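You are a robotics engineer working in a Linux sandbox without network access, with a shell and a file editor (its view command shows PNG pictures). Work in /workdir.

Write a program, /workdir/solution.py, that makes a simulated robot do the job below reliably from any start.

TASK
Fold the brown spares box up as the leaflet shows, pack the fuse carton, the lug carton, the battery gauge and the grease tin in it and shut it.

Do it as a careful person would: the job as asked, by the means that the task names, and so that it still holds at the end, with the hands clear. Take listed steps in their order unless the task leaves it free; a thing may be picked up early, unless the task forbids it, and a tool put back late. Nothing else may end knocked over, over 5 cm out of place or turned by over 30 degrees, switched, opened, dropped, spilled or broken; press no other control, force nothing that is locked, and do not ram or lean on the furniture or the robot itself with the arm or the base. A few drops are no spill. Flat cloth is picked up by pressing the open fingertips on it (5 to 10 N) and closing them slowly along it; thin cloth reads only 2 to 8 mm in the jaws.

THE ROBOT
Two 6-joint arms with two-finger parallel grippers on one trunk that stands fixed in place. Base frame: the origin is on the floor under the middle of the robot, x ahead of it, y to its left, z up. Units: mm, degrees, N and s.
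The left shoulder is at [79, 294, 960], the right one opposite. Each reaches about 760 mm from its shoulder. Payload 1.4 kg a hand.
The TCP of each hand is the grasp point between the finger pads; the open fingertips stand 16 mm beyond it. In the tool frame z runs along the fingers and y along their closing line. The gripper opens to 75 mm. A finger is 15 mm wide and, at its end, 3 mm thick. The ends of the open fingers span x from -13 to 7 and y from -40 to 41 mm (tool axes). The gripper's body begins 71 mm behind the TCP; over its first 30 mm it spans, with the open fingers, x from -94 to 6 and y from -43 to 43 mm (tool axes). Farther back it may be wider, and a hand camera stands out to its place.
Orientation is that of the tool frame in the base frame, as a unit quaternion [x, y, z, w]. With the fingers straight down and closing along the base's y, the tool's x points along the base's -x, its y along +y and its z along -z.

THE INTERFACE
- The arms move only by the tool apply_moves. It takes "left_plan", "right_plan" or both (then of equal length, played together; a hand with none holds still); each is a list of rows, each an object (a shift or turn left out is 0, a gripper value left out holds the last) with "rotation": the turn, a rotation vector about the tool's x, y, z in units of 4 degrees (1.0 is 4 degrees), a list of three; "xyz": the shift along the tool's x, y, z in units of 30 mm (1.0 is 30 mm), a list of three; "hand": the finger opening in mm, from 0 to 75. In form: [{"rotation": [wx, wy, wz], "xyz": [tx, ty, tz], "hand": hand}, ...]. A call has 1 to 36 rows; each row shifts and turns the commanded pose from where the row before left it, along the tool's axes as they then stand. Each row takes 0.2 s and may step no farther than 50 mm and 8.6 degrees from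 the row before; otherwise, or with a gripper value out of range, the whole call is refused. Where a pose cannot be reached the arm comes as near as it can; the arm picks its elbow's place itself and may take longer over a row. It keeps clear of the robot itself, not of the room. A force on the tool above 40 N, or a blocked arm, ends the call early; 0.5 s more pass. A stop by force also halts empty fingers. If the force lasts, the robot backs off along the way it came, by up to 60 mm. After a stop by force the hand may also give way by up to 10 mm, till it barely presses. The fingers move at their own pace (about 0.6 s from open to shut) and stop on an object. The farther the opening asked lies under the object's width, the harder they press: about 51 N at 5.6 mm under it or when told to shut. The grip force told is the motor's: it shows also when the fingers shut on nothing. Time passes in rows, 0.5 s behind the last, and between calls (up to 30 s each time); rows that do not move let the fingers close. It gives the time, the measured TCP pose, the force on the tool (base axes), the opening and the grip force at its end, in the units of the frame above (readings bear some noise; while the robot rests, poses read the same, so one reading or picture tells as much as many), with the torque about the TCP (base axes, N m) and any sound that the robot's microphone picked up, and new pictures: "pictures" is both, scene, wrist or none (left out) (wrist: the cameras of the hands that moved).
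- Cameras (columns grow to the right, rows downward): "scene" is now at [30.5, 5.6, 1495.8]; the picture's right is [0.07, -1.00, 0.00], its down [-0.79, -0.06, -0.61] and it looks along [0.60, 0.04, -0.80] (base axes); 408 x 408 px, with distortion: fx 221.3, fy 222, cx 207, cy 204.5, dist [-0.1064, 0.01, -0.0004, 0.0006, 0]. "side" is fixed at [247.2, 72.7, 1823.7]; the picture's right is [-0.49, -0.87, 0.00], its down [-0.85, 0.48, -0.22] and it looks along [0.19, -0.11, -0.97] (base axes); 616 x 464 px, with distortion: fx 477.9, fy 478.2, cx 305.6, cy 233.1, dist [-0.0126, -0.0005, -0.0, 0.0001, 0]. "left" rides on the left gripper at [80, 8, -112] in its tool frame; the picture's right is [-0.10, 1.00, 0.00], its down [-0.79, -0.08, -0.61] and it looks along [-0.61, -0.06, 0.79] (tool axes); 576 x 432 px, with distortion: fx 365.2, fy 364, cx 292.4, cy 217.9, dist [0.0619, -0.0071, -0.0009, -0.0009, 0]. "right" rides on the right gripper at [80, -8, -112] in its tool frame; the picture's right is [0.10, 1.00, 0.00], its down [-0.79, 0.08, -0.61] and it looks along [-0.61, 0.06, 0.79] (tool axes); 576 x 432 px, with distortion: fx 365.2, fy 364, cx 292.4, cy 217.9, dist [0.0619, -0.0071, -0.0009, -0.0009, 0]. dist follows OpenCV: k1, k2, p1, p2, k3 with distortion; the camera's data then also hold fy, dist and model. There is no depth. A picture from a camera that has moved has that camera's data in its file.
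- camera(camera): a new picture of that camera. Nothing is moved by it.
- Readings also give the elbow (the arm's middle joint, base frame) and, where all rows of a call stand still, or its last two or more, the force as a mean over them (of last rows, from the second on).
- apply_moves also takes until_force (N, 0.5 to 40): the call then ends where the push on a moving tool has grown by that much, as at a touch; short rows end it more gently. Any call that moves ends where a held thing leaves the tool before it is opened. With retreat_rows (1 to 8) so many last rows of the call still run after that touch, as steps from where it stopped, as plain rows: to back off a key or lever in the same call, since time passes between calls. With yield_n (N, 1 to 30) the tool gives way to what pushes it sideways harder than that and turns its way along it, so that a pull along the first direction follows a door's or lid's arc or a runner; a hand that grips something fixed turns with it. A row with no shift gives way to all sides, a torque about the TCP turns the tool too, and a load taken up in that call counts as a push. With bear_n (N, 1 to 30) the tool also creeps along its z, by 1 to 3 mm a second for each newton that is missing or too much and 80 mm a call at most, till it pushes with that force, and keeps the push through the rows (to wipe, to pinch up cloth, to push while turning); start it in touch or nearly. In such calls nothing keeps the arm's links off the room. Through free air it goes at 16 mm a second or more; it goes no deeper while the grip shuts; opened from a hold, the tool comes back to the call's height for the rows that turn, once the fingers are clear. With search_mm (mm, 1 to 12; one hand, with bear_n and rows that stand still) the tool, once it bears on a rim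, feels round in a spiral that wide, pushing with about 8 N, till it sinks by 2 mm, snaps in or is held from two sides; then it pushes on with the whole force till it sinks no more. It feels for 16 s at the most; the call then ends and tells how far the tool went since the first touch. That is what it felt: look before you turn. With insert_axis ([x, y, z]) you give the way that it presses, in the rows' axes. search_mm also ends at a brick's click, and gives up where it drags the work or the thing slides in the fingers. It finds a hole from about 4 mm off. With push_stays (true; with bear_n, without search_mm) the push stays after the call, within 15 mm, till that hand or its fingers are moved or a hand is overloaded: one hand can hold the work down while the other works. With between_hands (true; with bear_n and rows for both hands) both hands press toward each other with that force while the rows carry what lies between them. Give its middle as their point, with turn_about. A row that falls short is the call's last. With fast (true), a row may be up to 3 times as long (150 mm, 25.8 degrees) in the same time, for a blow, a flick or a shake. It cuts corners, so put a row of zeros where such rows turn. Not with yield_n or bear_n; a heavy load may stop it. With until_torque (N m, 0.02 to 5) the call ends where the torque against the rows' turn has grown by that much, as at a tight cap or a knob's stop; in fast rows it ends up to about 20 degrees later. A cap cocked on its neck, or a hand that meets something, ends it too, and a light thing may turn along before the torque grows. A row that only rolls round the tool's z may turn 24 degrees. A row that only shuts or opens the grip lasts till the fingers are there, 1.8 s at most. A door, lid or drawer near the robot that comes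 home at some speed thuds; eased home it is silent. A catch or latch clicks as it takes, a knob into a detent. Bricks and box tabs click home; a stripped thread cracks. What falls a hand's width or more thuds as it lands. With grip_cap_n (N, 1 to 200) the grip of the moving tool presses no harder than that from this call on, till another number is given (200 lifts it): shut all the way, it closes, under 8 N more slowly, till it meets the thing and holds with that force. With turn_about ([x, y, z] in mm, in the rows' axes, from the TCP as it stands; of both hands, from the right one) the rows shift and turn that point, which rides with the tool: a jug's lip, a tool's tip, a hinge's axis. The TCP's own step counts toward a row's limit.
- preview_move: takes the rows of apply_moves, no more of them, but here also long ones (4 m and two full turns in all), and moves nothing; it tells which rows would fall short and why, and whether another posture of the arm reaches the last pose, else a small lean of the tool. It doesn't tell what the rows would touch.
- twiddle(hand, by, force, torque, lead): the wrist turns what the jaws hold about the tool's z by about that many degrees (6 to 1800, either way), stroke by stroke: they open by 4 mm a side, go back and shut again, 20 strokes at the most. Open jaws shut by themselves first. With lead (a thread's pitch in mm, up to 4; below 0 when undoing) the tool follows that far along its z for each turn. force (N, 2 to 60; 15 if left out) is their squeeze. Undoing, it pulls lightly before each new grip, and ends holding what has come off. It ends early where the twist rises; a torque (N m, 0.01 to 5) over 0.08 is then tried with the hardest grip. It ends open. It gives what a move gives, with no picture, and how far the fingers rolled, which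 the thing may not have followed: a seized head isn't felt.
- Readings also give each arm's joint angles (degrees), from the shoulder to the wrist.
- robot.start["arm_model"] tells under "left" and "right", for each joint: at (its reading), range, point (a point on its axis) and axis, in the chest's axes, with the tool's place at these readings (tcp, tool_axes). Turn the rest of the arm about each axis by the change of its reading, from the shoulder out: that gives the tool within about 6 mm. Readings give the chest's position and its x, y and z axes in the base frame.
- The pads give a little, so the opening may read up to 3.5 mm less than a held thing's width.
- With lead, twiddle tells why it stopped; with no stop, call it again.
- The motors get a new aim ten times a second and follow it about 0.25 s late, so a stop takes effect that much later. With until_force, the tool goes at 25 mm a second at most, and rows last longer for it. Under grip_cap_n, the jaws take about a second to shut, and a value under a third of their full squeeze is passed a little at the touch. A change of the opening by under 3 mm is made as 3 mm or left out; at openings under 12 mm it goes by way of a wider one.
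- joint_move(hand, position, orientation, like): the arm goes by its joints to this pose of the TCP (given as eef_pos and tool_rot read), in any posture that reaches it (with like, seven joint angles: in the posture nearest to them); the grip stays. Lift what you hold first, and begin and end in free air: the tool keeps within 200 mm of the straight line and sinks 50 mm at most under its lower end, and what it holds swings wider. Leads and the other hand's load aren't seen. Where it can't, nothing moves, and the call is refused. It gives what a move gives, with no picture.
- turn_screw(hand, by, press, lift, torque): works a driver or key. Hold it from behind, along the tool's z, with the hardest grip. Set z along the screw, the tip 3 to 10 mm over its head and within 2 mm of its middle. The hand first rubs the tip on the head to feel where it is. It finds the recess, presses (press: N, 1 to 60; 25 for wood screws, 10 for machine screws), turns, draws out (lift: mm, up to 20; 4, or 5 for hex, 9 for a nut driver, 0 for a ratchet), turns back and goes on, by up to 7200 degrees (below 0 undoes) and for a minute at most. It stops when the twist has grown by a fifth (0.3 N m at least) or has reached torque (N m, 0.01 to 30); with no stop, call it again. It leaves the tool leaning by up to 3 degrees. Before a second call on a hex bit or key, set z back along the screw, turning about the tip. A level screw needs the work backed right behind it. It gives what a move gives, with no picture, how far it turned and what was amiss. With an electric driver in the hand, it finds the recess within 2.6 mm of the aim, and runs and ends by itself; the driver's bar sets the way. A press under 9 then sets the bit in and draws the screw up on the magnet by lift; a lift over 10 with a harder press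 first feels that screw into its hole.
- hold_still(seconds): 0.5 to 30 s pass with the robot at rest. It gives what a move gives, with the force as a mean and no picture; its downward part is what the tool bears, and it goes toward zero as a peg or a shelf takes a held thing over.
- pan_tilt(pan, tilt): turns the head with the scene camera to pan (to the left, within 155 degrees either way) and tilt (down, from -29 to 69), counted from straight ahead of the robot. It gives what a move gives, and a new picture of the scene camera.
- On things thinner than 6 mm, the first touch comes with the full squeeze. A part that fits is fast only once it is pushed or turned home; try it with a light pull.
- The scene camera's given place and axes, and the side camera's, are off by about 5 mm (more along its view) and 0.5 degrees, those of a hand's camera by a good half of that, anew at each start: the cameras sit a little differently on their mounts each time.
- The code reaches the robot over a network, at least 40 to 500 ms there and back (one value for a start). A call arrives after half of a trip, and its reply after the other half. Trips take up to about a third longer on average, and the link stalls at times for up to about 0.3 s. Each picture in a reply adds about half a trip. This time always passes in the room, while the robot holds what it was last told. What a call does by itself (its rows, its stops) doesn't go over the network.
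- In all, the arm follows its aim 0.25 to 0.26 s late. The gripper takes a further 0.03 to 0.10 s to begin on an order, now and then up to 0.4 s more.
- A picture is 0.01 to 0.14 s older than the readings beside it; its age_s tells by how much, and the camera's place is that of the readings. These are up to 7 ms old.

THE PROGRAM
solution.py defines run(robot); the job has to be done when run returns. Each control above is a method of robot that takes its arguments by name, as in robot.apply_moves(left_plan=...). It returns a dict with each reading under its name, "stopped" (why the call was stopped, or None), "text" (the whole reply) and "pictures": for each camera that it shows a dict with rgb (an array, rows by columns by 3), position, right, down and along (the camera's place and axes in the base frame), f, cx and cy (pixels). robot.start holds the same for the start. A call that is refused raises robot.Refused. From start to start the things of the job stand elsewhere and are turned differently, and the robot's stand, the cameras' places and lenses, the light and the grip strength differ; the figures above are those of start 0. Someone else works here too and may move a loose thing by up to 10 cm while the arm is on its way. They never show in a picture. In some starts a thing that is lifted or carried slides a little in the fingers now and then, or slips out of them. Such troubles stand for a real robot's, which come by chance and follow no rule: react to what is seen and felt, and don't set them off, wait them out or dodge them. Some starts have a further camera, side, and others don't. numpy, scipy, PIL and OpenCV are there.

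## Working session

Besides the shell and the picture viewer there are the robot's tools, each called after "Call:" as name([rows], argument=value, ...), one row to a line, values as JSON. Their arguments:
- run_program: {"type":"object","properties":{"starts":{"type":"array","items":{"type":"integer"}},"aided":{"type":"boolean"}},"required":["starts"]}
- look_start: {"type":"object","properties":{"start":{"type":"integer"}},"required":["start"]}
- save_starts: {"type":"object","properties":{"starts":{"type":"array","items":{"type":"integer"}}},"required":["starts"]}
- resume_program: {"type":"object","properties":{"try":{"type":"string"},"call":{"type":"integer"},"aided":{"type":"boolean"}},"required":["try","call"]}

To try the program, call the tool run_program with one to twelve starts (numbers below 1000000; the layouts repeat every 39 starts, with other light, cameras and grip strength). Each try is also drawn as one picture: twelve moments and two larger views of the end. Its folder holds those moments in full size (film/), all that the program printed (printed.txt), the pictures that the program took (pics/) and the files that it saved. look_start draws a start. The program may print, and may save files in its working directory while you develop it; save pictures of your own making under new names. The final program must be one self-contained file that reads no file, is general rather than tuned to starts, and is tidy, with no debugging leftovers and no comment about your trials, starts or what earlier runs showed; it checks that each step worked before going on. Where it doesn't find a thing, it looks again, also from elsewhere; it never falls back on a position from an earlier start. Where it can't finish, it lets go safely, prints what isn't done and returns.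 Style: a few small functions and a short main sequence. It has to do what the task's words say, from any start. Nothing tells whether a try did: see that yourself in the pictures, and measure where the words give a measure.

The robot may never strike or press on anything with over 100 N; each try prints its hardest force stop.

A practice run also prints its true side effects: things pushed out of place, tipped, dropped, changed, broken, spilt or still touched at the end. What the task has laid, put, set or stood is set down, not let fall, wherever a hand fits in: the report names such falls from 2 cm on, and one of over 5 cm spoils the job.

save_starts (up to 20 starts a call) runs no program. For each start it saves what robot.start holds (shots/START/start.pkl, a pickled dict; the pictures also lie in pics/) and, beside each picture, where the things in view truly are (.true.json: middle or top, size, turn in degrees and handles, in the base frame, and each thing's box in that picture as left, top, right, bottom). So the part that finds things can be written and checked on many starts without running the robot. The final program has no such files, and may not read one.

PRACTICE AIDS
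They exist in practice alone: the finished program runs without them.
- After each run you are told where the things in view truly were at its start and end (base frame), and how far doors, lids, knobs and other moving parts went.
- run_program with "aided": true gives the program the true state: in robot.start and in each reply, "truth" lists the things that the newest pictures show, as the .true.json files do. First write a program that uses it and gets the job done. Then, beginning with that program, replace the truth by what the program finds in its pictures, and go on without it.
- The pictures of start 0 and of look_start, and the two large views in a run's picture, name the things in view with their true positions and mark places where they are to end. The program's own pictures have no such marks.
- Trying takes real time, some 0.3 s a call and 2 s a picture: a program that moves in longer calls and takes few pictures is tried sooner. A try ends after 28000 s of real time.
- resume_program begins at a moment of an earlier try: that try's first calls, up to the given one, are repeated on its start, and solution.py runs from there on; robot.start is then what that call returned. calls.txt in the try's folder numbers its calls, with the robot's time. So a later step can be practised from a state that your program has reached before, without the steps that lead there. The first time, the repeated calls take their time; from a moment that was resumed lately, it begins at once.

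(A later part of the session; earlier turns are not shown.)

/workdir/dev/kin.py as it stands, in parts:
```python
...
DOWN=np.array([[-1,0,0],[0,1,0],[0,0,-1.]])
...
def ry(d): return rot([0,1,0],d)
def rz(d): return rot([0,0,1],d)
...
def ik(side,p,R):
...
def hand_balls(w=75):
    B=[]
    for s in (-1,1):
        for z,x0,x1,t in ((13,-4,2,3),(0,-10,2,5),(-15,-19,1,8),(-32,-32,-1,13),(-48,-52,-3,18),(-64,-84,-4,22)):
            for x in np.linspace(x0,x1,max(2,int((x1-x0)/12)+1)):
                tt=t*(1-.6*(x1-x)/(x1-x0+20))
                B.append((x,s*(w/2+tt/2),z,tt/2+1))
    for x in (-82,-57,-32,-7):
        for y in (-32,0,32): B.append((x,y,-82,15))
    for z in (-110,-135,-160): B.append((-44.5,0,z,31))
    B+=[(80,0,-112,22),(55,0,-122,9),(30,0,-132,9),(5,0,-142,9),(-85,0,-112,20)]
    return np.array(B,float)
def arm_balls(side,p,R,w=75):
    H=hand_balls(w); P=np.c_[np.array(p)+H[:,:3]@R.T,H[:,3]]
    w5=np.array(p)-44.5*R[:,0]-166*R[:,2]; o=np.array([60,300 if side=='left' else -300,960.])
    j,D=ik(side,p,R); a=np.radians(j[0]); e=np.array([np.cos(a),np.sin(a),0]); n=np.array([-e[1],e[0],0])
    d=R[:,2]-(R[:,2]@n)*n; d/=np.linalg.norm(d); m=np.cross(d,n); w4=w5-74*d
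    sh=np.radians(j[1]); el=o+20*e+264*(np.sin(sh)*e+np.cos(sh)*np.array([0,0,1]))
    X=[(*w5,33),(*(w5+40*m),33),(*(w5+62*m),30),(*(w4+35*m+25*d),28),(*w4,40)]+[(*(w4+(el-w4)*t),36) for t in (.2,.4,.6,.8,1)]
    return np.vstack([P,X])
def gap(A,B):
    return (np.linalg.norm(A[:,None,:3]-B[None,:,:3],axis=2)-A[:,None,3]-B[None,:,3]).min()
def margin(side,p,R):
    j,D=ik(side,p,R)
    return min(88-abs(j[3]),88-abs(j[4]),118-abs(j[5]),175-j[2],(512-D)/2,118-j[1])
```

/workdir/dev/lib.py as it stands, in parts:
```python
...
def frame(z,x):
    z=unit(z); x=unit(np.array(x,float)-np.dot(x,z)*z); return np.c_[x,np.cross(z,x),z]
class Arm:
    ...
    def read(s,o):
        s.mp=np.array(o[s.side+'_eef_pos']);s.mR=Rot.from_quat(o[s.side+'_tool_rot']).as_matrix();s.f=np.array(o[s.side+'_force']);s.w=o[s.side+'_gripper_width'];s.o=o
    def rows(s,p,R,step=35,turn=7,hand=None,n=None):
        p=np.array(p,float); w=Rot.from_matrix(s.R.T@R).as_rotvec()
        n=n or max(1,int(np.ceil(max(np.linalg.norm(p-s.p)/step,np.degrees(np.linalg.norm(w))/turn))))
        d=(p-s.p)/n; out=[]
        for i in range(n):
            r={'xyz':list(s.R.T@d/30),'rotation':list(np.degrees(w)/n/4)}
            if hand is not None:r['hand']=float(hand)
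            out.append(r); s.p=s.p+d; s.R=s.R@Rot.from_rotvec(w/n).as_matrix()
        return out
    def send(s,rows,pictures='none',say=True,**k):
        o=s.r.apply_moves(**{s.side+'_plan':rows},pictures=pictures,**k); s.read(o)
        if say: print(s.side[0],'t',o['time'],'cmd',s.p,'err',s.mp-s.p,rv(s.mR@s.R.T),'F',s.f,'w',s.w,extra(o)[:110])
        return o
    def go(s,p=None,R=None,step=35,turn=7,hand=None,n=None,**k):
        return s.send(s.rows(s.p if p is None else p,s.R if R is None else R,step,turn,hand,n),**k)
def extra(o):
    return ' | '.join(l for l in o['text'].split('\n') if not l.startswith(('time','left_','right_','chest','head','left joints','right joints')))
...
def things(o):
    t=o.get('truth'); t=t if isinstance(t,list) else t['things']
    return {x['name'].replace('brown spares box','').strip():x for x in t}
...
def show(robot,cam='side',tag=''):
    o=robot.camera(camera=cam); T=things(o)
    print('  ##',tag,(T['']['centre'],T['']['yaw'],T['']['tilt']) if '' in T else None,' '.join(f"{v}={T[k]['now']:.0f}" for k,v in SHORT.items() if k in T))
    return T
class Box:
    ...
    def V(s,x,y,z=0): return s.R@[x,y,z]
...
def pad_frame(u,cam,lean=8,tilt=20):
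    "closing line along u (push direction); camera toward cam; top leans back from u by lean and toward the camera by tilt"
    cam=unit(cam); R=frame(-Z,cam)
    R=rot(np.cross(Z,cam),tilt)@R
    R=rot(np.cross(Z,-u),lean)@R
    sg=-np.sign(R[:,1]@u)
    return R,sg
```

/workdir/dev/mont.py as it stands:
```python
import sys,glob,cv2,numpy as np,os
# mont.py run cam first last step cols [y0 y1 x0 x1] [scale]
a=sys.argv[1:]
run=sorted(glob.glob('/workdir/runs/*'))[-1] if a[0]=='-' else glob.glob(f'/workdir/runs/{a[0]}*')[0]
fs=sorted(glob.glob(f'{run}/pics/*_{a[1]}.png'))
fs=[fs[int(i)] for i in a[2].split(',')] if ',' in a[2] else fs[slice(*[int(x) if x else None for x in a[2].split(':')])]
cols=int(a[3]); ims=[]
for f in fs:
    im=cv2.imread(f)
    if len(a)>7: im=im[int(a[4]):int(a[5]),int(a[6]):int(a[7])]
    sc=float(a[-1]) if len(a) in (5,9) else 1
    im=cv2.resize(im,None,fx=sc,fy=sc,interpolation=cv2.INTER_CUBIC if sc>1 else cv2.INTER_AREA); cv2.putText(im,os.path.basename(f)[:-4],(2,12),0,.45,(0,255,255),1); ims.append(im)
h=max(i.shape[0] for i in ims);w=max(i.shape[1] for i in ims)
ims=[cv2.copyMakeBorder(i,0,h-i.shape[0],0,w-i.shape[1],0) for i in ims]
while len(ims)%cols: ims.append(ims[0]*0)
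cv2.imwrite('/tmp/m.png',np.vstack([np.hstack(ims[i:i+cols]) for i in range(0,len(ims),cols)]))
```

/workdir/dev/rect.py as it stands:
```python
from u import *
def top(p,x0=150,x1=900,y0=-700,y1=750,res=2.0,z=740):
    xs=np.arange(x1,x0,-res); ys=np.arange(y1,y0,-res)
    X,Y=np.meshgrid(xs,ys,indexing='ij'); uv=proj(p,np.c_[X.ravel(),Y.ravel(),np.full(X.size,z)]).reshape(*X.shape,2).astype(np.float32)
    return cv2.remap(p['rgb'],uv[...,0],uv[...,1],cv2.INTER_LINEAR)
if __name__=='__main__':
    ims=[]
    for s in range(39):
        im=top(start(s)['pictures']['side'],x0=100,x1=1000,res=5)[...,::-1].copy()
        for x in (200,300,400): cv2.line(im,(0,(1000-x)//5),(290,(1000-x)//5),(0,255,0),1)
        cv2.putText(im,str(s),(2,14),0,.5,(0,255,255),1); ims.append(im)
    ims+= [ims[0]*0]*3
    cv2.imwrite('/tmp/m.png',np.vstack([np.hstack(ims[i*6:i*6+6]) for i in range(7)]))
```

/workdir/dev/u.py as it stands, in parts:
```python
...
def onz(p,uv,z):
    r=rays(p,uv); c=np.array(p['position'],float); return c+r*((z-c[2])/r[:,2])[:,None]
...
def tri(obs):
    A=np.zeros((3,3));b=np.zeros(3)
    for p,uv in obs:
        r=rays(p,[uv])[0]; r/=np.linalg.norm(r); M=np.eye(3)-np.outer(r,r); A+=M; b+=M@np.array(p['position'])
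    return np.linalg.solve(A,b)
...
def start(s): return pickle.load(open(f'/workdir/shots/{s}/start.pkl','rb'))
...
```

View /tmp/m.png

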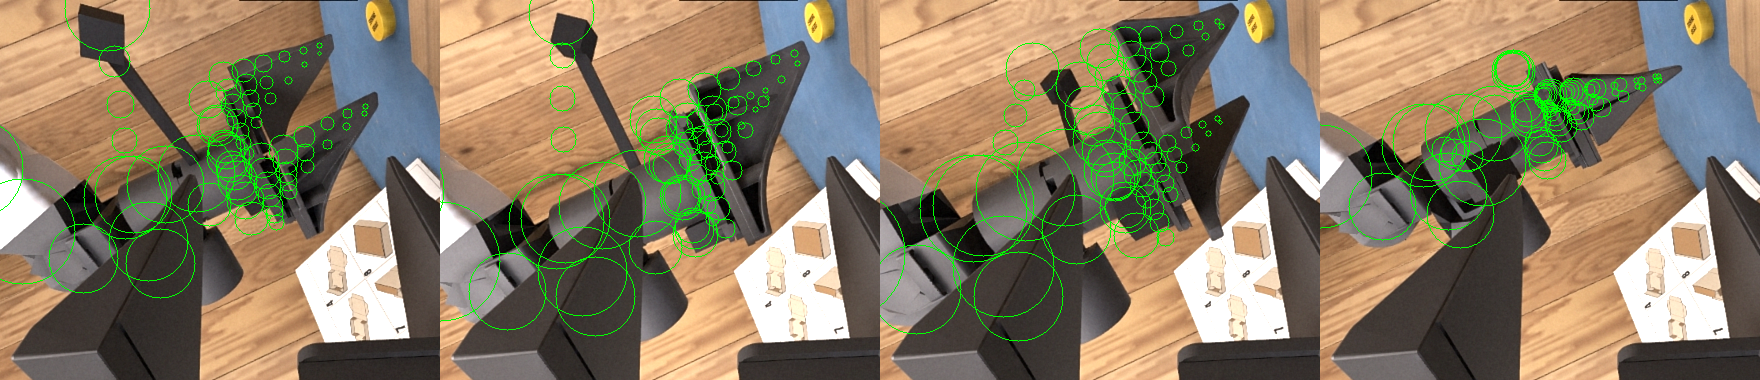

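```bash
cd /workdir; sed -i 's/(55,0,-122,9),(30,0,-132,9),(5,0,-142,9),(-85,0,-112,20)/(50,0,-114,9),(25,0,-115,9),(0,0,-116,9),(-85,0,-112,20)/; s/(\*(w5+62\*m),30)/(*(w5+55*m),32)/' dev/kin.py
cat >> dev/lib.py <<'E'
def best_hold(side,pts,others,w=0,verbose=True):
    best=None
    for k,pt in enumerate(pts):
        for az in range(0,360,30):
            for tl in (0,15,30,45):
                if tl==0 and az: continue
                z=rz(az)@[np.sin(np.radians(tl)),0,-np.cos(np.radians(tl))]
                for c in range(0,360,30):
                    R=frame(z,rz(c)@[1,0,0]); p=pt-R@[0,0,16.]
                    if w and abs(R[2,1])>.05: continue
                    m=margin(side,p,R)
                    if m<8: continue
                    Bl=arm_balls(side,p,R,w); hi=Bl[(Bl[:,:3]-p)@R[:,2]<-60]
                    if (hi[:,2]-hi[:,3]).min()<765: continue
                    sc=min(min(gap(Bl,o) for o in others),60)+min(m,25)*.5-tl*.3-k*3
                    if best is None or sc>best[0]: best=(sc,p,R,m,az,tl,c,k,min(gap(Bl,o) for o in others))
    if verbose: print('hold',best[0],best[3:],ik(side,best[1],best[2])[0])
    return best[1],best[2]
E
cat > solution.py <<'E'
import sys; sys.path.insert(0,'/workdir/dev')
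from lib import *
def run(robot):
    L=Arm(robot,'left');A=Arm(robot,'right')
    B=Box([319,90],176)
    L.go([330,400,900],DOWN,say=False)
    u=B.V(1,0); R,sg=pad_frame(u,B.V(0,-1),8,25); tip=np.array([0,sg*38,16.])
    P=lambda i,z: B.P(-144.5+i,-30,z)-R@tip
    p,Rh=best_hold('right',[B.P(70,30),B.P(70,60)],[arm_balls('left',P(i,z),R) for i,z in ((0,0),(82,22),(40,40))],w=60)
    A.go(p+[0,0,60],Rh,hand=60,say=False)
    A.go(p+[0,0,-30],step=10)
    L.go(P(-20,60),R)
    L.go(P(-20,-5),step=10,pictures='wrist')
    L.go(P(22,-3),step=4,pictures='wrist')
    for i,z in ((25,15),(28,28),(36,38),(48,42),(55,40)):
        L.go(P(i,z),step=3); show(robot,'left')
    for i,z in ((55,40),(68,38),(76,32),(82,22)):
        L.go(P(i,z),step=5); show(robot,'left','pushed')
        L.go(P(0,45),step=10,say=False); show(robot,'left','released')
    robot.hold_still(seconds=20); show(robot,'left','20s')
    L.go(P(0,90)); A.go(A.p+[0,0,100])
    print('\n'*2500)
E
```

```text
(no output)
```

Call:
run_program(starts=[1], aided=true)

```text
start 1: the program ran to its end; ended at 71 s after 36 calls; force stops 0; side effects: none; picture: runs/008_start1/film.png
truly, at the start (base frame, mm): brown spares box middle [319.0, 90.0, 741.0], turned 176.0 degrees; fuse carton middle [310.0, 347.0, 749.0], turned -131.0 degrees; brown spares box inside top [319.0, 88.0, 743.0], turned 176.0 degrees; lug carton middle [359.0, 444.0, 750.0], turned -39.0 degrees; battery gauge middle [385.0, -407.0, 750.0], turned -174.0 degrees; grease tin middle [508.0, -290.0, 749.0], turned -113.0 degrees; brown spares box lid middle [305.0, -106.0, 741.0], turned to 0.0 degrees (shut 90.0, open 0.0); brown spares box lid flap middle [298.0, -196.0, 741.0], turned to 0.0 degrees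 (shut 90.0, open 0.0); brown spares box left lid wing middle [414.0, -117.0, 741.0], turned to 0.0 degrees (shut 90.0, open 0.0); brown spares box back wall middle [311.0, -10.0, 741.0], turned to -0.0 degrees (shut 90.0, open 0.0); brown spares box right lid wing middle [194.0, -101.0, 741.0], turned to 0.0 degrees (shut 90.0, open 0.0); brown spares box front wall middle [326.0, 191.0, 741.0], turned to -0.0 degrees (shut 90.0, open 0.0); brown spares box wall top middle [328.0, 218.0, 741.0], turned to -0.0 degrees (shut 90.0, open 0.0); brown spares box right front ear middle [206.0, 201.0, 741.0], turned to -0.0 degrees (shut 90.0, open 0.0); brown spares box inner wall middle [330.0, 245.0, 741.0], turned to 0.0 degrees (shut 90.0, open 0.0); brown spares box left back ear middle [432.0, -18.0, 741.0], turned to 0.0 degrees (shut 90.0, open 0.0)
truly, at the end (base frame, mm): brown spares box middle [300.0, 88.0, 742.0], turned 178.0 degrees; fuse carton middle [310.0, 347.0, 749.0], turned -131.0 degrees; brown spares box inside top [300.0, 86.0, 743.0], turned 178.0 degrees; lug carton middle [359.0, 444.0, 750.0], turned -39.0 degrees; battery gauge middle [385.0, -407.0, 750.0], turned -174.0 degrees; grease tin middle [508.0, -290.0, 749.0], turned -113.0 degrees; brown spares box left side middle [421.0, 84.0, 742.0], turned to -0.0 degrees (shut 90.0, open 0.0); brown spares box left front ear middle [423.0, 187.0, 742.0], turned to 0.0 degrees (shut 90.0, open 0.0); brown spares box left back ear middle [418.0, -16.0, 742.0], turned to 0.0 degrees (shut 90.0, open 0.0); brown spares box back wall middle [297.0, -13.0, 742.0], turned to -0.0 degrees (shut 90.0, open 0.0); brown spares box front wall middle [303.0, 188.0, 742.0], turned to 0.0 degrees (shut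 90.0, open 0.0); brown spares box right back ear middle [177.0, -9.0, 742.0], turned to 0.0 degrees (shut 90.0, open 0.0); brown spares box right side middle [179.0, 91.0, 742.0], turned to -0.0 degrees (shut 90.0, open 0.0); brown spares box wall top middle [303.0, 216.0, 742.0], turned to -0.0 degrees (shut 90.0, open 0.0); brown spares box inner wall middle [304.0, 243.0, 742.0], turned to -0.0 degrees (shut 90.0, open 0.0); brown spares box lid middle [295.0, -109.0, 742.0], turned to 0.0 degrees (shut 90.0, open 0.0)
truly, parts that move: brown spares box lid turns from 90 (shut) to 0 (open) degrees: 0 at the start, 0 to 0 on the way, 0 at the end; brown spares box lid flap turns from 90 (shut) to 0 (open) degrees: 0 at the start, 0 to 0 on the way, 0 at the end; brown spares box left lid wing turns from 90 (shut) to 0 (open) degrees: 0 at the start, 0 to 0 on the way, 0 at the end; brown spares box back wall turns from 90 (shut) to 0 (open) degrees: -0 at the start, -0 to -0 on the way, -0 at the end; brown spares box right lid wing turns from 90 (shut) to 0 (open) degrees: 0 at the start, 0 to 0 on the way, 0 at the end; brown spares box front wall turns from 90 (shut) to 0 (open) degrees: -0 at the start, -0 to -0 on the way, 0 at the end; brown spares box wall top turns from 90 (shut) to 0 (open) degrees: -0 at the start, -0 to -0 on the way, -0 at the end; brown spares box right front ear turns from 90 (shut) to 0 (open) degrees: -0 at the start, -0 to -0 on the way, -0 at the end
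```

```bash
cd /workdir; dev/p | sed 's/ [a-z]*=-\?0//g'; python3 dev/mont.py - left 1:16 5 0.55
```

```text
hold 56.72168311955943 (np.float64(35.71151078710132), 0, 0, 330, 1, np.float64(47.22168311955943)) [ 67.7  41.1 102.9  36.    0.  -82.3]
r t 8.2 cmd [245.  35. 726.] err [ 3.1  1.1 96.6] [ 0.7 -0.2 -2. ] F [0.1 0.6 0.8] w 60.0 right hand out of reach, approached as far as the arm can: row 1 (row 1: the arm
l t 11.7 cmd [450.1 117.7 819.6] err [-0.5  3.2  2.1] [ 0.5 -0.5  0.4] F [-5.1  1.1  0.7] w 75.0 
l t 13.7 cmd [450.1 117.7 754.6] err [3.1 1.4 6.6] [ 0.3 -0.7  0.5] F [ 1.4 -0.3  1.5] w 75.0 
l t 16.6 cmd [408.2 120.6 756.6] err [11.6  1.6 -0.4] [ 0.  -2.   0.1] F [3.6 0.  0.2] w 75.0 
l t 18.7 cmd [405.2 120.8 774.6] err [ 2.1  3.1 -4.8] [ 0.7 -0.2 -0. ] F [ 2.1 -0.3 -0.8] w 75.0 
  ##  ([300.0, 88.0, 742.0], 178.0, 0)
l t 20.5 cmd [402.3 121.  787.6] err [ 2.9  3.4 -3.3] [ 0.6 -0.3 -0. ] F [ 2.6 -1.2 -1.1] w 75.0 
  ##  ([300.0, 88.0, 742.0], 178.0, 0)
l t 22.3 cmd [394.3 121.6 797.6] err [ 3.1  3.4 -3.9] [ 0.6 -0.4  0.2] F [ 2.  -0.7 -2. ] w 75.0 
  ##  ([300.0, 88.0, 742.0], 178.0, 0)
l t 24.1 cmd [382.3 122.4 801.6] err [ 0.1  3.6 -3.6] [0.9 0.3 0. ] F [ 0.8  0.2 -1.3] w 75.0 
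  ##  ([300.0, 88.0, 742.0], 178.0, 0)
l t 25.5 cmd [375.3 122.9 799.6] err [ 0.1  3.4 -2.9] [0.9 0.3 0. ] F [ 2.5  0.1 -0.6] w 75.0 
  ##  ([300.0, 88.0, 742.0], 178.0, 0)
l t 26.4 cmd [375.3 122.9 799.6] err [-0.   3.4 -2.9] [0.9 0.3 0. ] F [ 2.1 -0.4 -0.8] w 75.0 
  ## pushed ([300.0, 88.0, 742.0], 178.0, 0)
  ## released ([300.0, 88.0, 742.0], 178.0, 0)
l t 32.2 cmd [362.4 123.8 797.6] err [ 1.5  3.3 -2.9] [0.8 0.2 0. ] F [ 2.7 -0.2 -0.2] w 75.0 
  ## pushed ([300.0, 88.0, 742.0], 178.0, 0)
  ## released ([300.0, 88.0, 742.0], 178.0, 0)
l t 38.4 cmd [354.4 124.4 791.6] err [ 0.4  2.8 -2.8] [0.7 0.3 0. ] F [ 2.4 -1.1 -0.3] w 75.0 
  ## pushed ([300.0, 88.0, 742.0], 178.0, 0)
  ## released ([300.0, 88.0, 742.0], 178.0, 0)
l t 45.2 cmd [348.4 124.8 781.6] err [ 1.2  2.7 -2. ] [0.7 0.3 0. ] F [ 3.  -0.4 -0.3] w 75.0 
  ## pushed ([300.0, 88.0, 742.0], 178.0, 0)
  ## released ([300.0, 88.0, 742.0], 178.0, 0)
  ## 20s ([300.0, 88.0, 742.0], 178.0, 0)
l t 69.7 cmd [430.2 119.1 849.6] err [-1.4  1.7 -7.1] [0.9 0.7 0.1] F [-0.4 -0.6 -2. ] w 75.0 
r t 71.0 cmd [245.  35. 826.] err [ 0.5 -3.7 82.7] [-0.9  0.5 -1.7] F [-0.3 -1.  -1.5] w 60.0 
```

View /tmp/m.png

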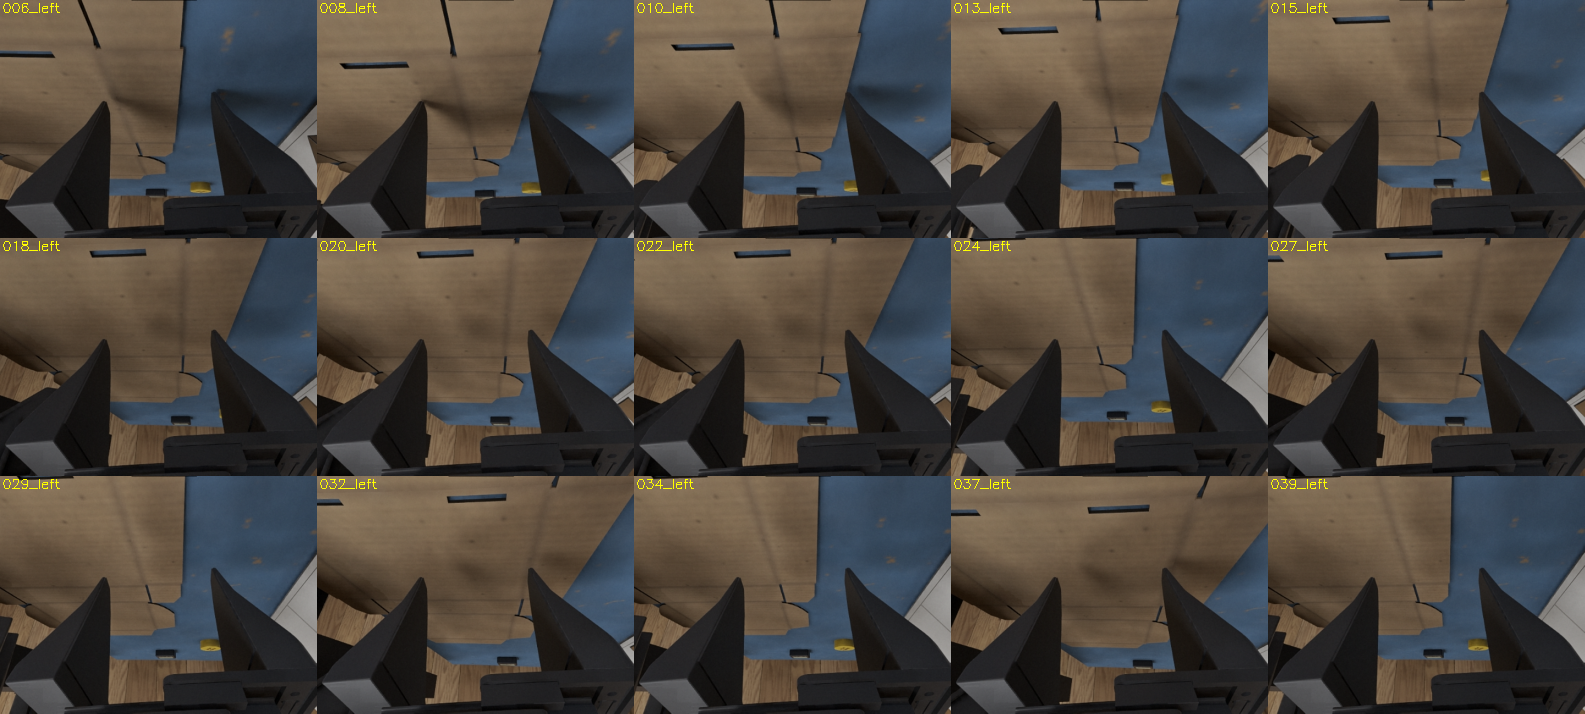

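```bash
cd /workdir; dev/p 400 | sed -n 2p; python3 - <<'E'
s=open('dev/lib.py').read()
s=s.replace("extra(o)[:110]","extra(o).replace('hand out of reach, approached as far as the arm can','SHORT')[:130]")
open('dev/lib.py','w').write(s)
E
cd dev; python3 -c "
from rect import *
im=start(1)['pictures']['scene']; 
print(onz(im,[(42,338),(368,366),(62,262),(360,268)],885).round())
print(onz(im,[(42,338),(368,366),(62,262),(360,268)],895).round())
P=start(0)['pictures']
print(tri([(P['scene'],(365,314)),(P['side'],(536,256))]),tri([(P['scene'],(388,403)),(P['side'],(604,358))]))
"
```

```text
r t 8.2 cmd [245.  35. 726.] err [ 3.1  1.1 96.6] [ 0.7 -0.2 -2. ] F [0.1 0.6 0.8] w 60.0 right hand out of reach, approached as far as the arm can: row 1 (row 1: the arm would meet the robot's body; 
[[ -74.  422.  885.]
 [ -71. -398.  885.]
 [ 127.  432.  885.]
 [ 177. -420.  885.]]
[[ -72.  415.  895.]
 [ -69. -391.  895.]
 [ 125.  425.  895.]
 [ 174. -413.  895.]]
[ 164.50995797 -428.86799294  855.29558766] [ -43.51746521 -386.78459461  932.16597134]
```

```bash
cd /workdir
cat >> dev/kin.py <<'E'
def plate_gap(B):
    dx=np.maximum(B[:,0]-160,0); dz=np.maximum(np.abs(B[:,2]-875)-25,0)
    return (np.hypot(dx,dz)-B[:,3]).min()
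E
python3 - <<'E'
s=open('dev/lib.py').read()
s=s.replace("if (hi[:,2]-hi[:,3]).min()<765: continue","if (hi[:,2]-hi[:,3]).min()<765 or plate_gap(Bl)<25: continue")
s=s.replace("        if say: print(","        short='out of reach' in o['text']\n        if say or short: print(")
s=s.replace("        return o\n    def go","        if short or o['stopped']: s.p,s.R=s.mp.copy(),s.mR.copy()\n        return o\n    def go")
s=s.replace("if k in T))","if k in T and abs(T[k]['now'])>.5))")
open('dev/lib.py','w').write(s)
E
```

```text
(no output)
```

Call:
run_program(starts=[1], aided=true)

```text
start 1: the program ran to its end; ended at 70 s after 36 calls; force stops 0; side effects: none; picture: runs/009_start1/film.png
truly, at the start (base frame, mm): brown spares box middle [319.0, 90.0, 741.0], turned 176.0 degrees; fuse carton middle [310.0, 347.0, 749.0], turned -131.0 degrees; brown spares box inside top [319.0, 88.0, 743.0], turned 176.0 degrees; lug carton middle [359.0, 444.0, 750.0], turned -39.0 degrees; battery gauge middle [385.0, -407.0, 750.0], turned -174.0 degrees; grease tin middle [508.0, -290.0, 749.0], turned -113.0 degrees; brown spares box lid middle [305.0, -106.0, 741.0], turned to 0.0 degrees (shut 90.0, open 0.0); brown spares box lid flap middle [298.0, -196.0, 741.0], turned to 0.0 degrees (shut 90.0, open 0.0); brown spares box left lid wing middle [414.0, -117.0, 741.0], turned to 0.0 degrees (shut 90.0, open 0.0); brown spares box back wall middle [311.0, -10.0, 741.0], turned to -0.0 degrees (shut 90.0, open 0.0); brown spares box right lid wing middle [194.0, -101.0, 741.0], turned to 0.0 degrees (shut 90.0, open 0.0); brown spares box front wall middle [326.0, 191.0, 741.0], turned to -0.0 degrees (shut 90.0, open 0.0); brown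 spares box wall top middle [328.0, 218.0, 741.0], turned to -0.0 degrees (shut 90.0, open 0.0); brown spares box right front ear middle [206.0, 201.0, 741.0], turned to -0.0 degrees (shut 90.0, open 0.0); brown spares box inner wall middle [330.0, 245.0, 741.0], turned to 0.0 degrees (shut 90.0, open 0.0); brown spares box left back ear middle [432.0, -18.0, 741.0], turned to 0.0 degrees (shut 90.0, open 0.0)
truly, at the end (base frame, mm): brown spares box middle [318.0, 104.0, 741.0], turned 176.0 degrees; fuse carton middle [310.0, 347.0, 749.0], turned -131.0 degrees; brown spares box inside top [318.0, 102.0, 743.0], turned 176.0 degrees; lug carton middle [359.0, 444.0, 750.0], turned -39.0 degrees; battery gauge middle [385.0, -407.0, 750.0], turned -174.0 degrees; grease tin middle [508.0, -290.0, 749.0], turned -113.0 degrees; brown spares box right back ear middle [191.0, 12.0, 742.0], turned to 0.1 degrees (shut 90.0, open 0.0); brown spares box back wall middle [311.0, 3.0, 742.0], turned to 0.0 degrees (shut 90.0, open 0.0); brown spares box left side middle [438.0, 95.0, 742.0], turned to 0.8 degrees (shut 90.0, open 0.0); brown spares box right side middle [197.0, 112.0, 742.0], turned to 0.1 degrees (shut 90.0, open 0.0); brown spares box left front ear middle [445.0, 197.0, 742.0], turned to -0.0 degrees (shut 90.0, open 0.0); brown spares box right lid wing middle [194.0, -88.0, 742.0], turned to 0.0 degrees (shut 90.0, open 0.0); brown spares box lid middle [304.0, -92.0, 742.0], turned to -0.0 degrees (shut 90.0, open 0.0); brown spares box left back ear middle [431.0, -5.0, 742.0], turned to 0.1 degrees (shut 90.0, open 0.0); brown spares box front wall middle [325.0, 204.0, 742.0], turned to 0.0 degrees (shut 90.0, open 0.0); brown spares box wall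 top middle [327.0, 231.0, 742.0], turned to -0.0 degrees (shut 90.0, open 0.0)
truly, parts that move: brown spares box lid turns from 90 (shut) to 0 (open) degrees: 0 at the start, -0.1 to 0 on the way, -0 at the end; brown spares box lid flap turns from 90 (shut) to 0 (open) degrees: 0 at the start, 0 to 0 on the way, 0 at the end; brown spares box left lid wing turns from 90 (shut) to 0 (open) degrees: 0 at the start, 0 to 0 on the way, 0 at the end; brown spares box back wall turns from 90 (shut) to 0 (open) degrees: -0 at the start, -0 to 0.1 on the way, 0 at the end; brown spares box right lid wing turns from 90 (shut) to 0 (open) degrees: 0 at the start, 0 to 0 on the way, 0 at the end; brown spares box front wall turns from 90 (shut) to 0 (open) degrees: -0 at the start, -0 to -0 on the way, 0 at the end; brown spares box wall top turns from 90 (shut) to 0 (open) degrees: -0 at the start, -0 to -0 on the way, -0 at the end; brown spares box right front ear turns from 90 (shut) to 0 (open) degrees: -0 at the start, -0 to -0 on the way, -0 at the end
```

```bash
cd /workdir; dev/p ; python3 dev/mont.py - left 1:16 5 0.55
```

```text
hold 39.92223701515061 (np.float64(9.232433989772275), 120, 15, 120, 1, np.float64(42.80602002026447)) [ 48.2  36.6 117.4  21.2  14.2 108.8]
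r t 7.2 cmd [247.1  31.4 725.5] err [ 4.1 11.1 32.9] [ 3.8  1.2 -0.2] F [-2.  -7.6 18.3] w 60.2 
l t 10.6 cmd [450.1 117.7 819.6] err [0.1 3.4 2.4] [ 0.5 -0.3  0.8] F [-4.1  0.8  0.7] w 75.0 
l t 12.6 cmd [450.1 117.7 754.6] err [4.1 2.2 7.3] [ 0.2 -0.8  0.7] F [2.2 0.4 1.3] w 75.0 
l t 15.5 cmd [408.2 120.6 756.6] err [19.5  1.  -0.5] [-0.5 -3.6  0.1] F [ 4.9  1.  -1.2] w 75.0 
l t 17.6 cmd [405.2 120.8 774.6] err [ 3.2  2.9 -5.1] [ 0.9 -0.4 -0.1] F [ 2.8 -0.2 -1.4] w 75.0 
  ##  ([318.0, 102.0, 741.0], 176.0, 0) ls=1
l t 19.4 cmd [402.3 121.  787.6] err [ 2.6  3.6 -4.2] [ 0.9 -0.2  0. ] F [ 3.9 -2.  -1.6] w 75.0 
  ##  ([318.0, 102.0, 741.0], 176.0, 0) ls=1
l t 21.1 cmd [394.3 121.6 797.6] err [ 3.7  3.4 -3.4] [ 0.8 -0.4  0. ] F [ 2.7 -1.5 -1.3] w 75.0 
  ##  ([318.0, 102.0, 741.0], 176.0, 0) ls=1
l t 23.0 cmd [382.3 122.4 801.6] err [-0.2  4.2 -3.2] [ 1.   0.2 -0.1] F [ 2.6 -0.1 -1.3] w 75.0 
  ##  ([318.0, 102.0, 741.0], 176.0, 0) ls=1
l t 24.4 cmd [375.3 122.9 799.6] err [ 0.4  3.8 -2.5] [ 1.   0.2 -0.1] F [ 2.8 -0.7  0. ] w 75.0 
  ##  ([318.0, 102.0, 741.0], 176.0, 0) ls=1
l t 25.4 cmd [375.3 122.9 799.6] err [ 0.3  3.8 -2.6] [ 1.   0.2 -0.1] F [ 2.3 -0.1 -0.6] w 75.0 
  ## pushed ([318.0, 102.0, 741.0], 176.0, 0) ls=1
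  ## released ([318.0, 103.0, 741.0], 176.0, 0) ls=1
l t 31.0 cmd [362.4 123.8 797.6] err [ 1.3  3.4 -3.2] [0.9 0.3 0.1] F [ 2.9  0.  -1.5] w 75.0 
  ## pushed ([318.0, 103.0, 741.0], 176.0, 0) ls=1
  ## released ([318.0, 103.0, 741.0], 176.0, 0) ls=1
l t 37.2 cmd [354.4 124.4 791.6] err [ 0.7  3.2 -2. ] [1.  0.2 0. ] F [ 3.5 -0.1 -0.8] w 75.0 
  ## pushed ([318.0, 103.0, 741.0], 176.0, 0) ls=1
  ## released ([318.0, 103.0, 741.0], 176.0, 0) ls=1
l t 43.9 cmd [348.4 124.8 781.6] err [ 1.6  3.3 -2.1] [1.  0.2 0. ] F [ 3.9 -0.7 -1.5] w 75.0 
  ## pushed ([318.0, 104.0, 741.0], 176.0, 0) ls=1
  ## released ([318.0, 104.0, 741.0], 176.0, 0) ls=1
  ## 20s ([318.0, 105.0, 741.0], 176.0, 0) ls=1
l t 68.5 cmd [430.2 119.1 849.6] err [-1.8  2.2 -7.6] [1.2 0.8 0.1] F [-0.1 -0.2 -0.8] w 75.0 
r t 69.7 cmd [247.1  31.4 825.5] err [-2.9 -2.1 -5.1] [-0.1  1.   0.2] F [-1.  -1.3 -1.9] w 60.0 
```

View /tmp/m.png

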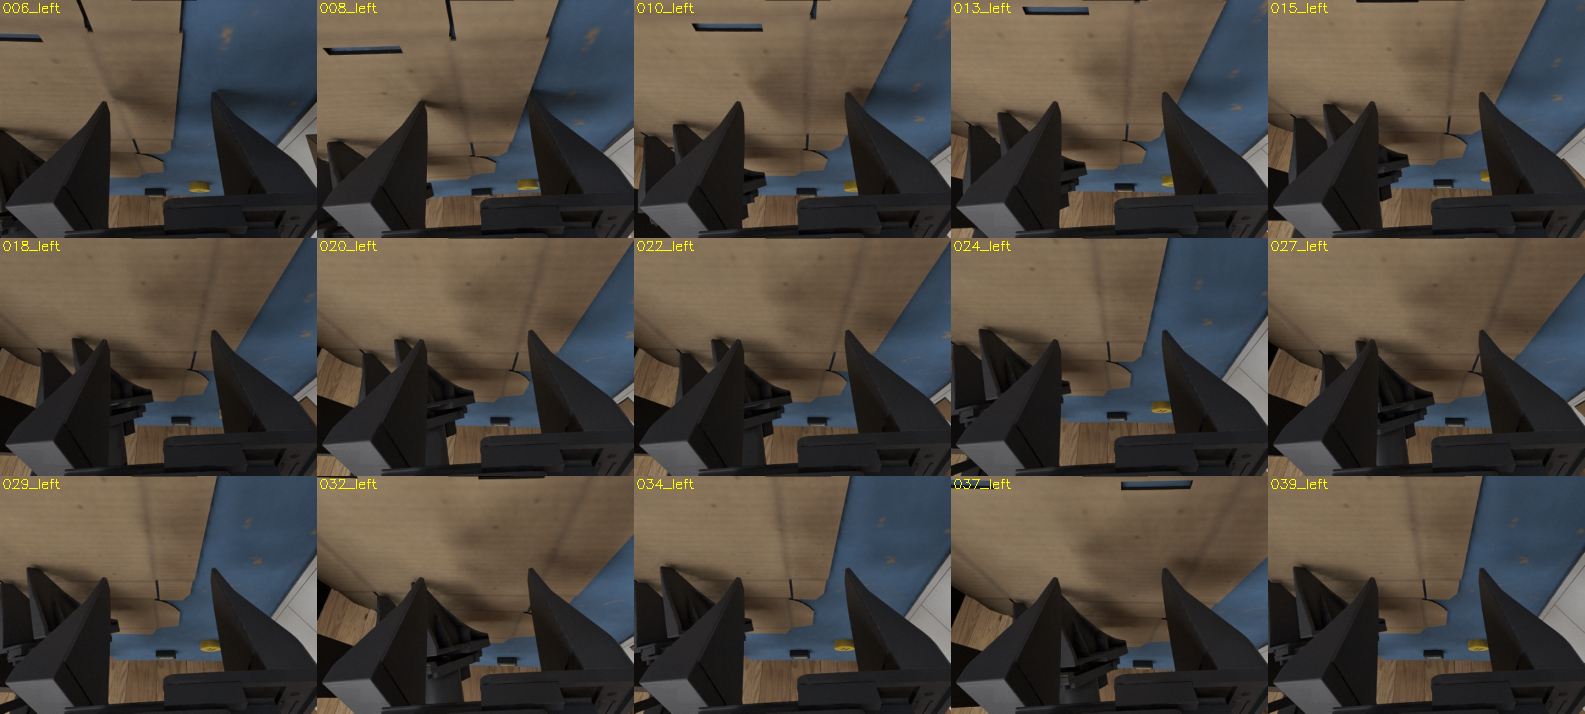

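```bash
cd /workdir; cat > solution.py <<'E'
import sys; sys.path.insert(0,'/workdir/dev')
from lib import *
def run(robot):
    rng=np.random.default_rng(int(robot.start['left_eef_pos'][0]*10))
    arms={s:Arm(robot,s) for s in ('left','right')}
    park={'left':[300,430,960],'right':[300,-430,960]}
    for s,a in arms.items(): a.go(park[s],DOWN,say=False)
    T=things(robot.camera(camera='side')); B=Box(T['']['centre'],T['']['yaw'])
    log=[]
    def rec(a,o,kind):
        log.append(dict(side=a.side,kind=kind,p=a.p.copy(),R=a.R.copy(),o=o))
    def ok(s,p,R,zmin):
        Bl=arm_balls(s,p,R); hi=Bl[(Bl[:,:3]-p)@R[:,2]<-60]
        return margin(s,p,R)>6 and plate_gap(Bl)>30 and (hi[:,2]-hi[:,3]).min()>zmin and (Bl[:,0]+Bl[:,3]).max()<B.c[0]+190
    for s,a in arms.items():
        n=0
        while n<22:
            az,tl,c=rng.uniform(0,360),rng.uniform(0,45),rng.uniform(0,360)
            R=frame(rz(az)@[np.sin(np.radians(tl)),0,-np.cos(np.radians(tl))],rz(c)@[1,0,0])
            p=B.P(rng.uniform(-150,150),rng.uniform(-190,300),rng.uniform(70,150))
            if not ok(s,p,R,790): continue
            cam=p+R@[80,0,-112]; d=R@[-.35,0,.94]; q=B.R.T@(cam+d*(740-cam[2])/d[2]-B.c)
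            if abs(q[0])>130 or not -170<q[1]<280 or d[2]>-.75: continue
            w=Rot.from_matrix(a.R.T@R).as_rotvec()
            if not all(margin(s,a.p+(p-a.p)*t,a.R@Rot.from_rotvec(w*t).as_matrix())>3 and plate_gap(arm_balls(s,a.p+(p-a.p)*t,a.R@Rot.from_rotvec(w*t).as_matrix()))>25 for t in np.linspace(.1,.9,9)): continue
            rec(a,a.go(p,R,pictures='wrist',say=False),'free'); n+=1
        a.go(park[s],DOWN,say=False)
    for s,a in arms.items():
        for R in (DOWN,ry(-25)@DOWN):
            g=1 if s=='left' else -1
            c=[B.P(0,-215),B.P(0,340)]; pt=max(c,key=lambda v:v[1]*g); p=pt-R@[0,0,16]
            if not ok(s,p,R,760): continue
            a.go(p+[0,0,60],R,hand=40,say=False); rec(a,a.go(p+[0,0,30],pictures='wrist',hand=0,n=4),'free')
            for d in ([0,0,0],[0,0,-20],[0,0,-45],[15,0,-45],[-15,0,-45],[0,15,-45],[0,-15,-45],[0,0,-10],[0,0,30]):
                rec(a,a.go(p+d,step=8,pictures='wrist'),'press')
            a.go(p+[0,0,100],hand=75,say=False)
        a.go(park[s],DOWN,say=False)
    pickle.dump(dict(log=log,start=robot.start,T=T),open('log.pkl','wb'))
    print('\n'*2500)
E
```

```text
(no output)
```

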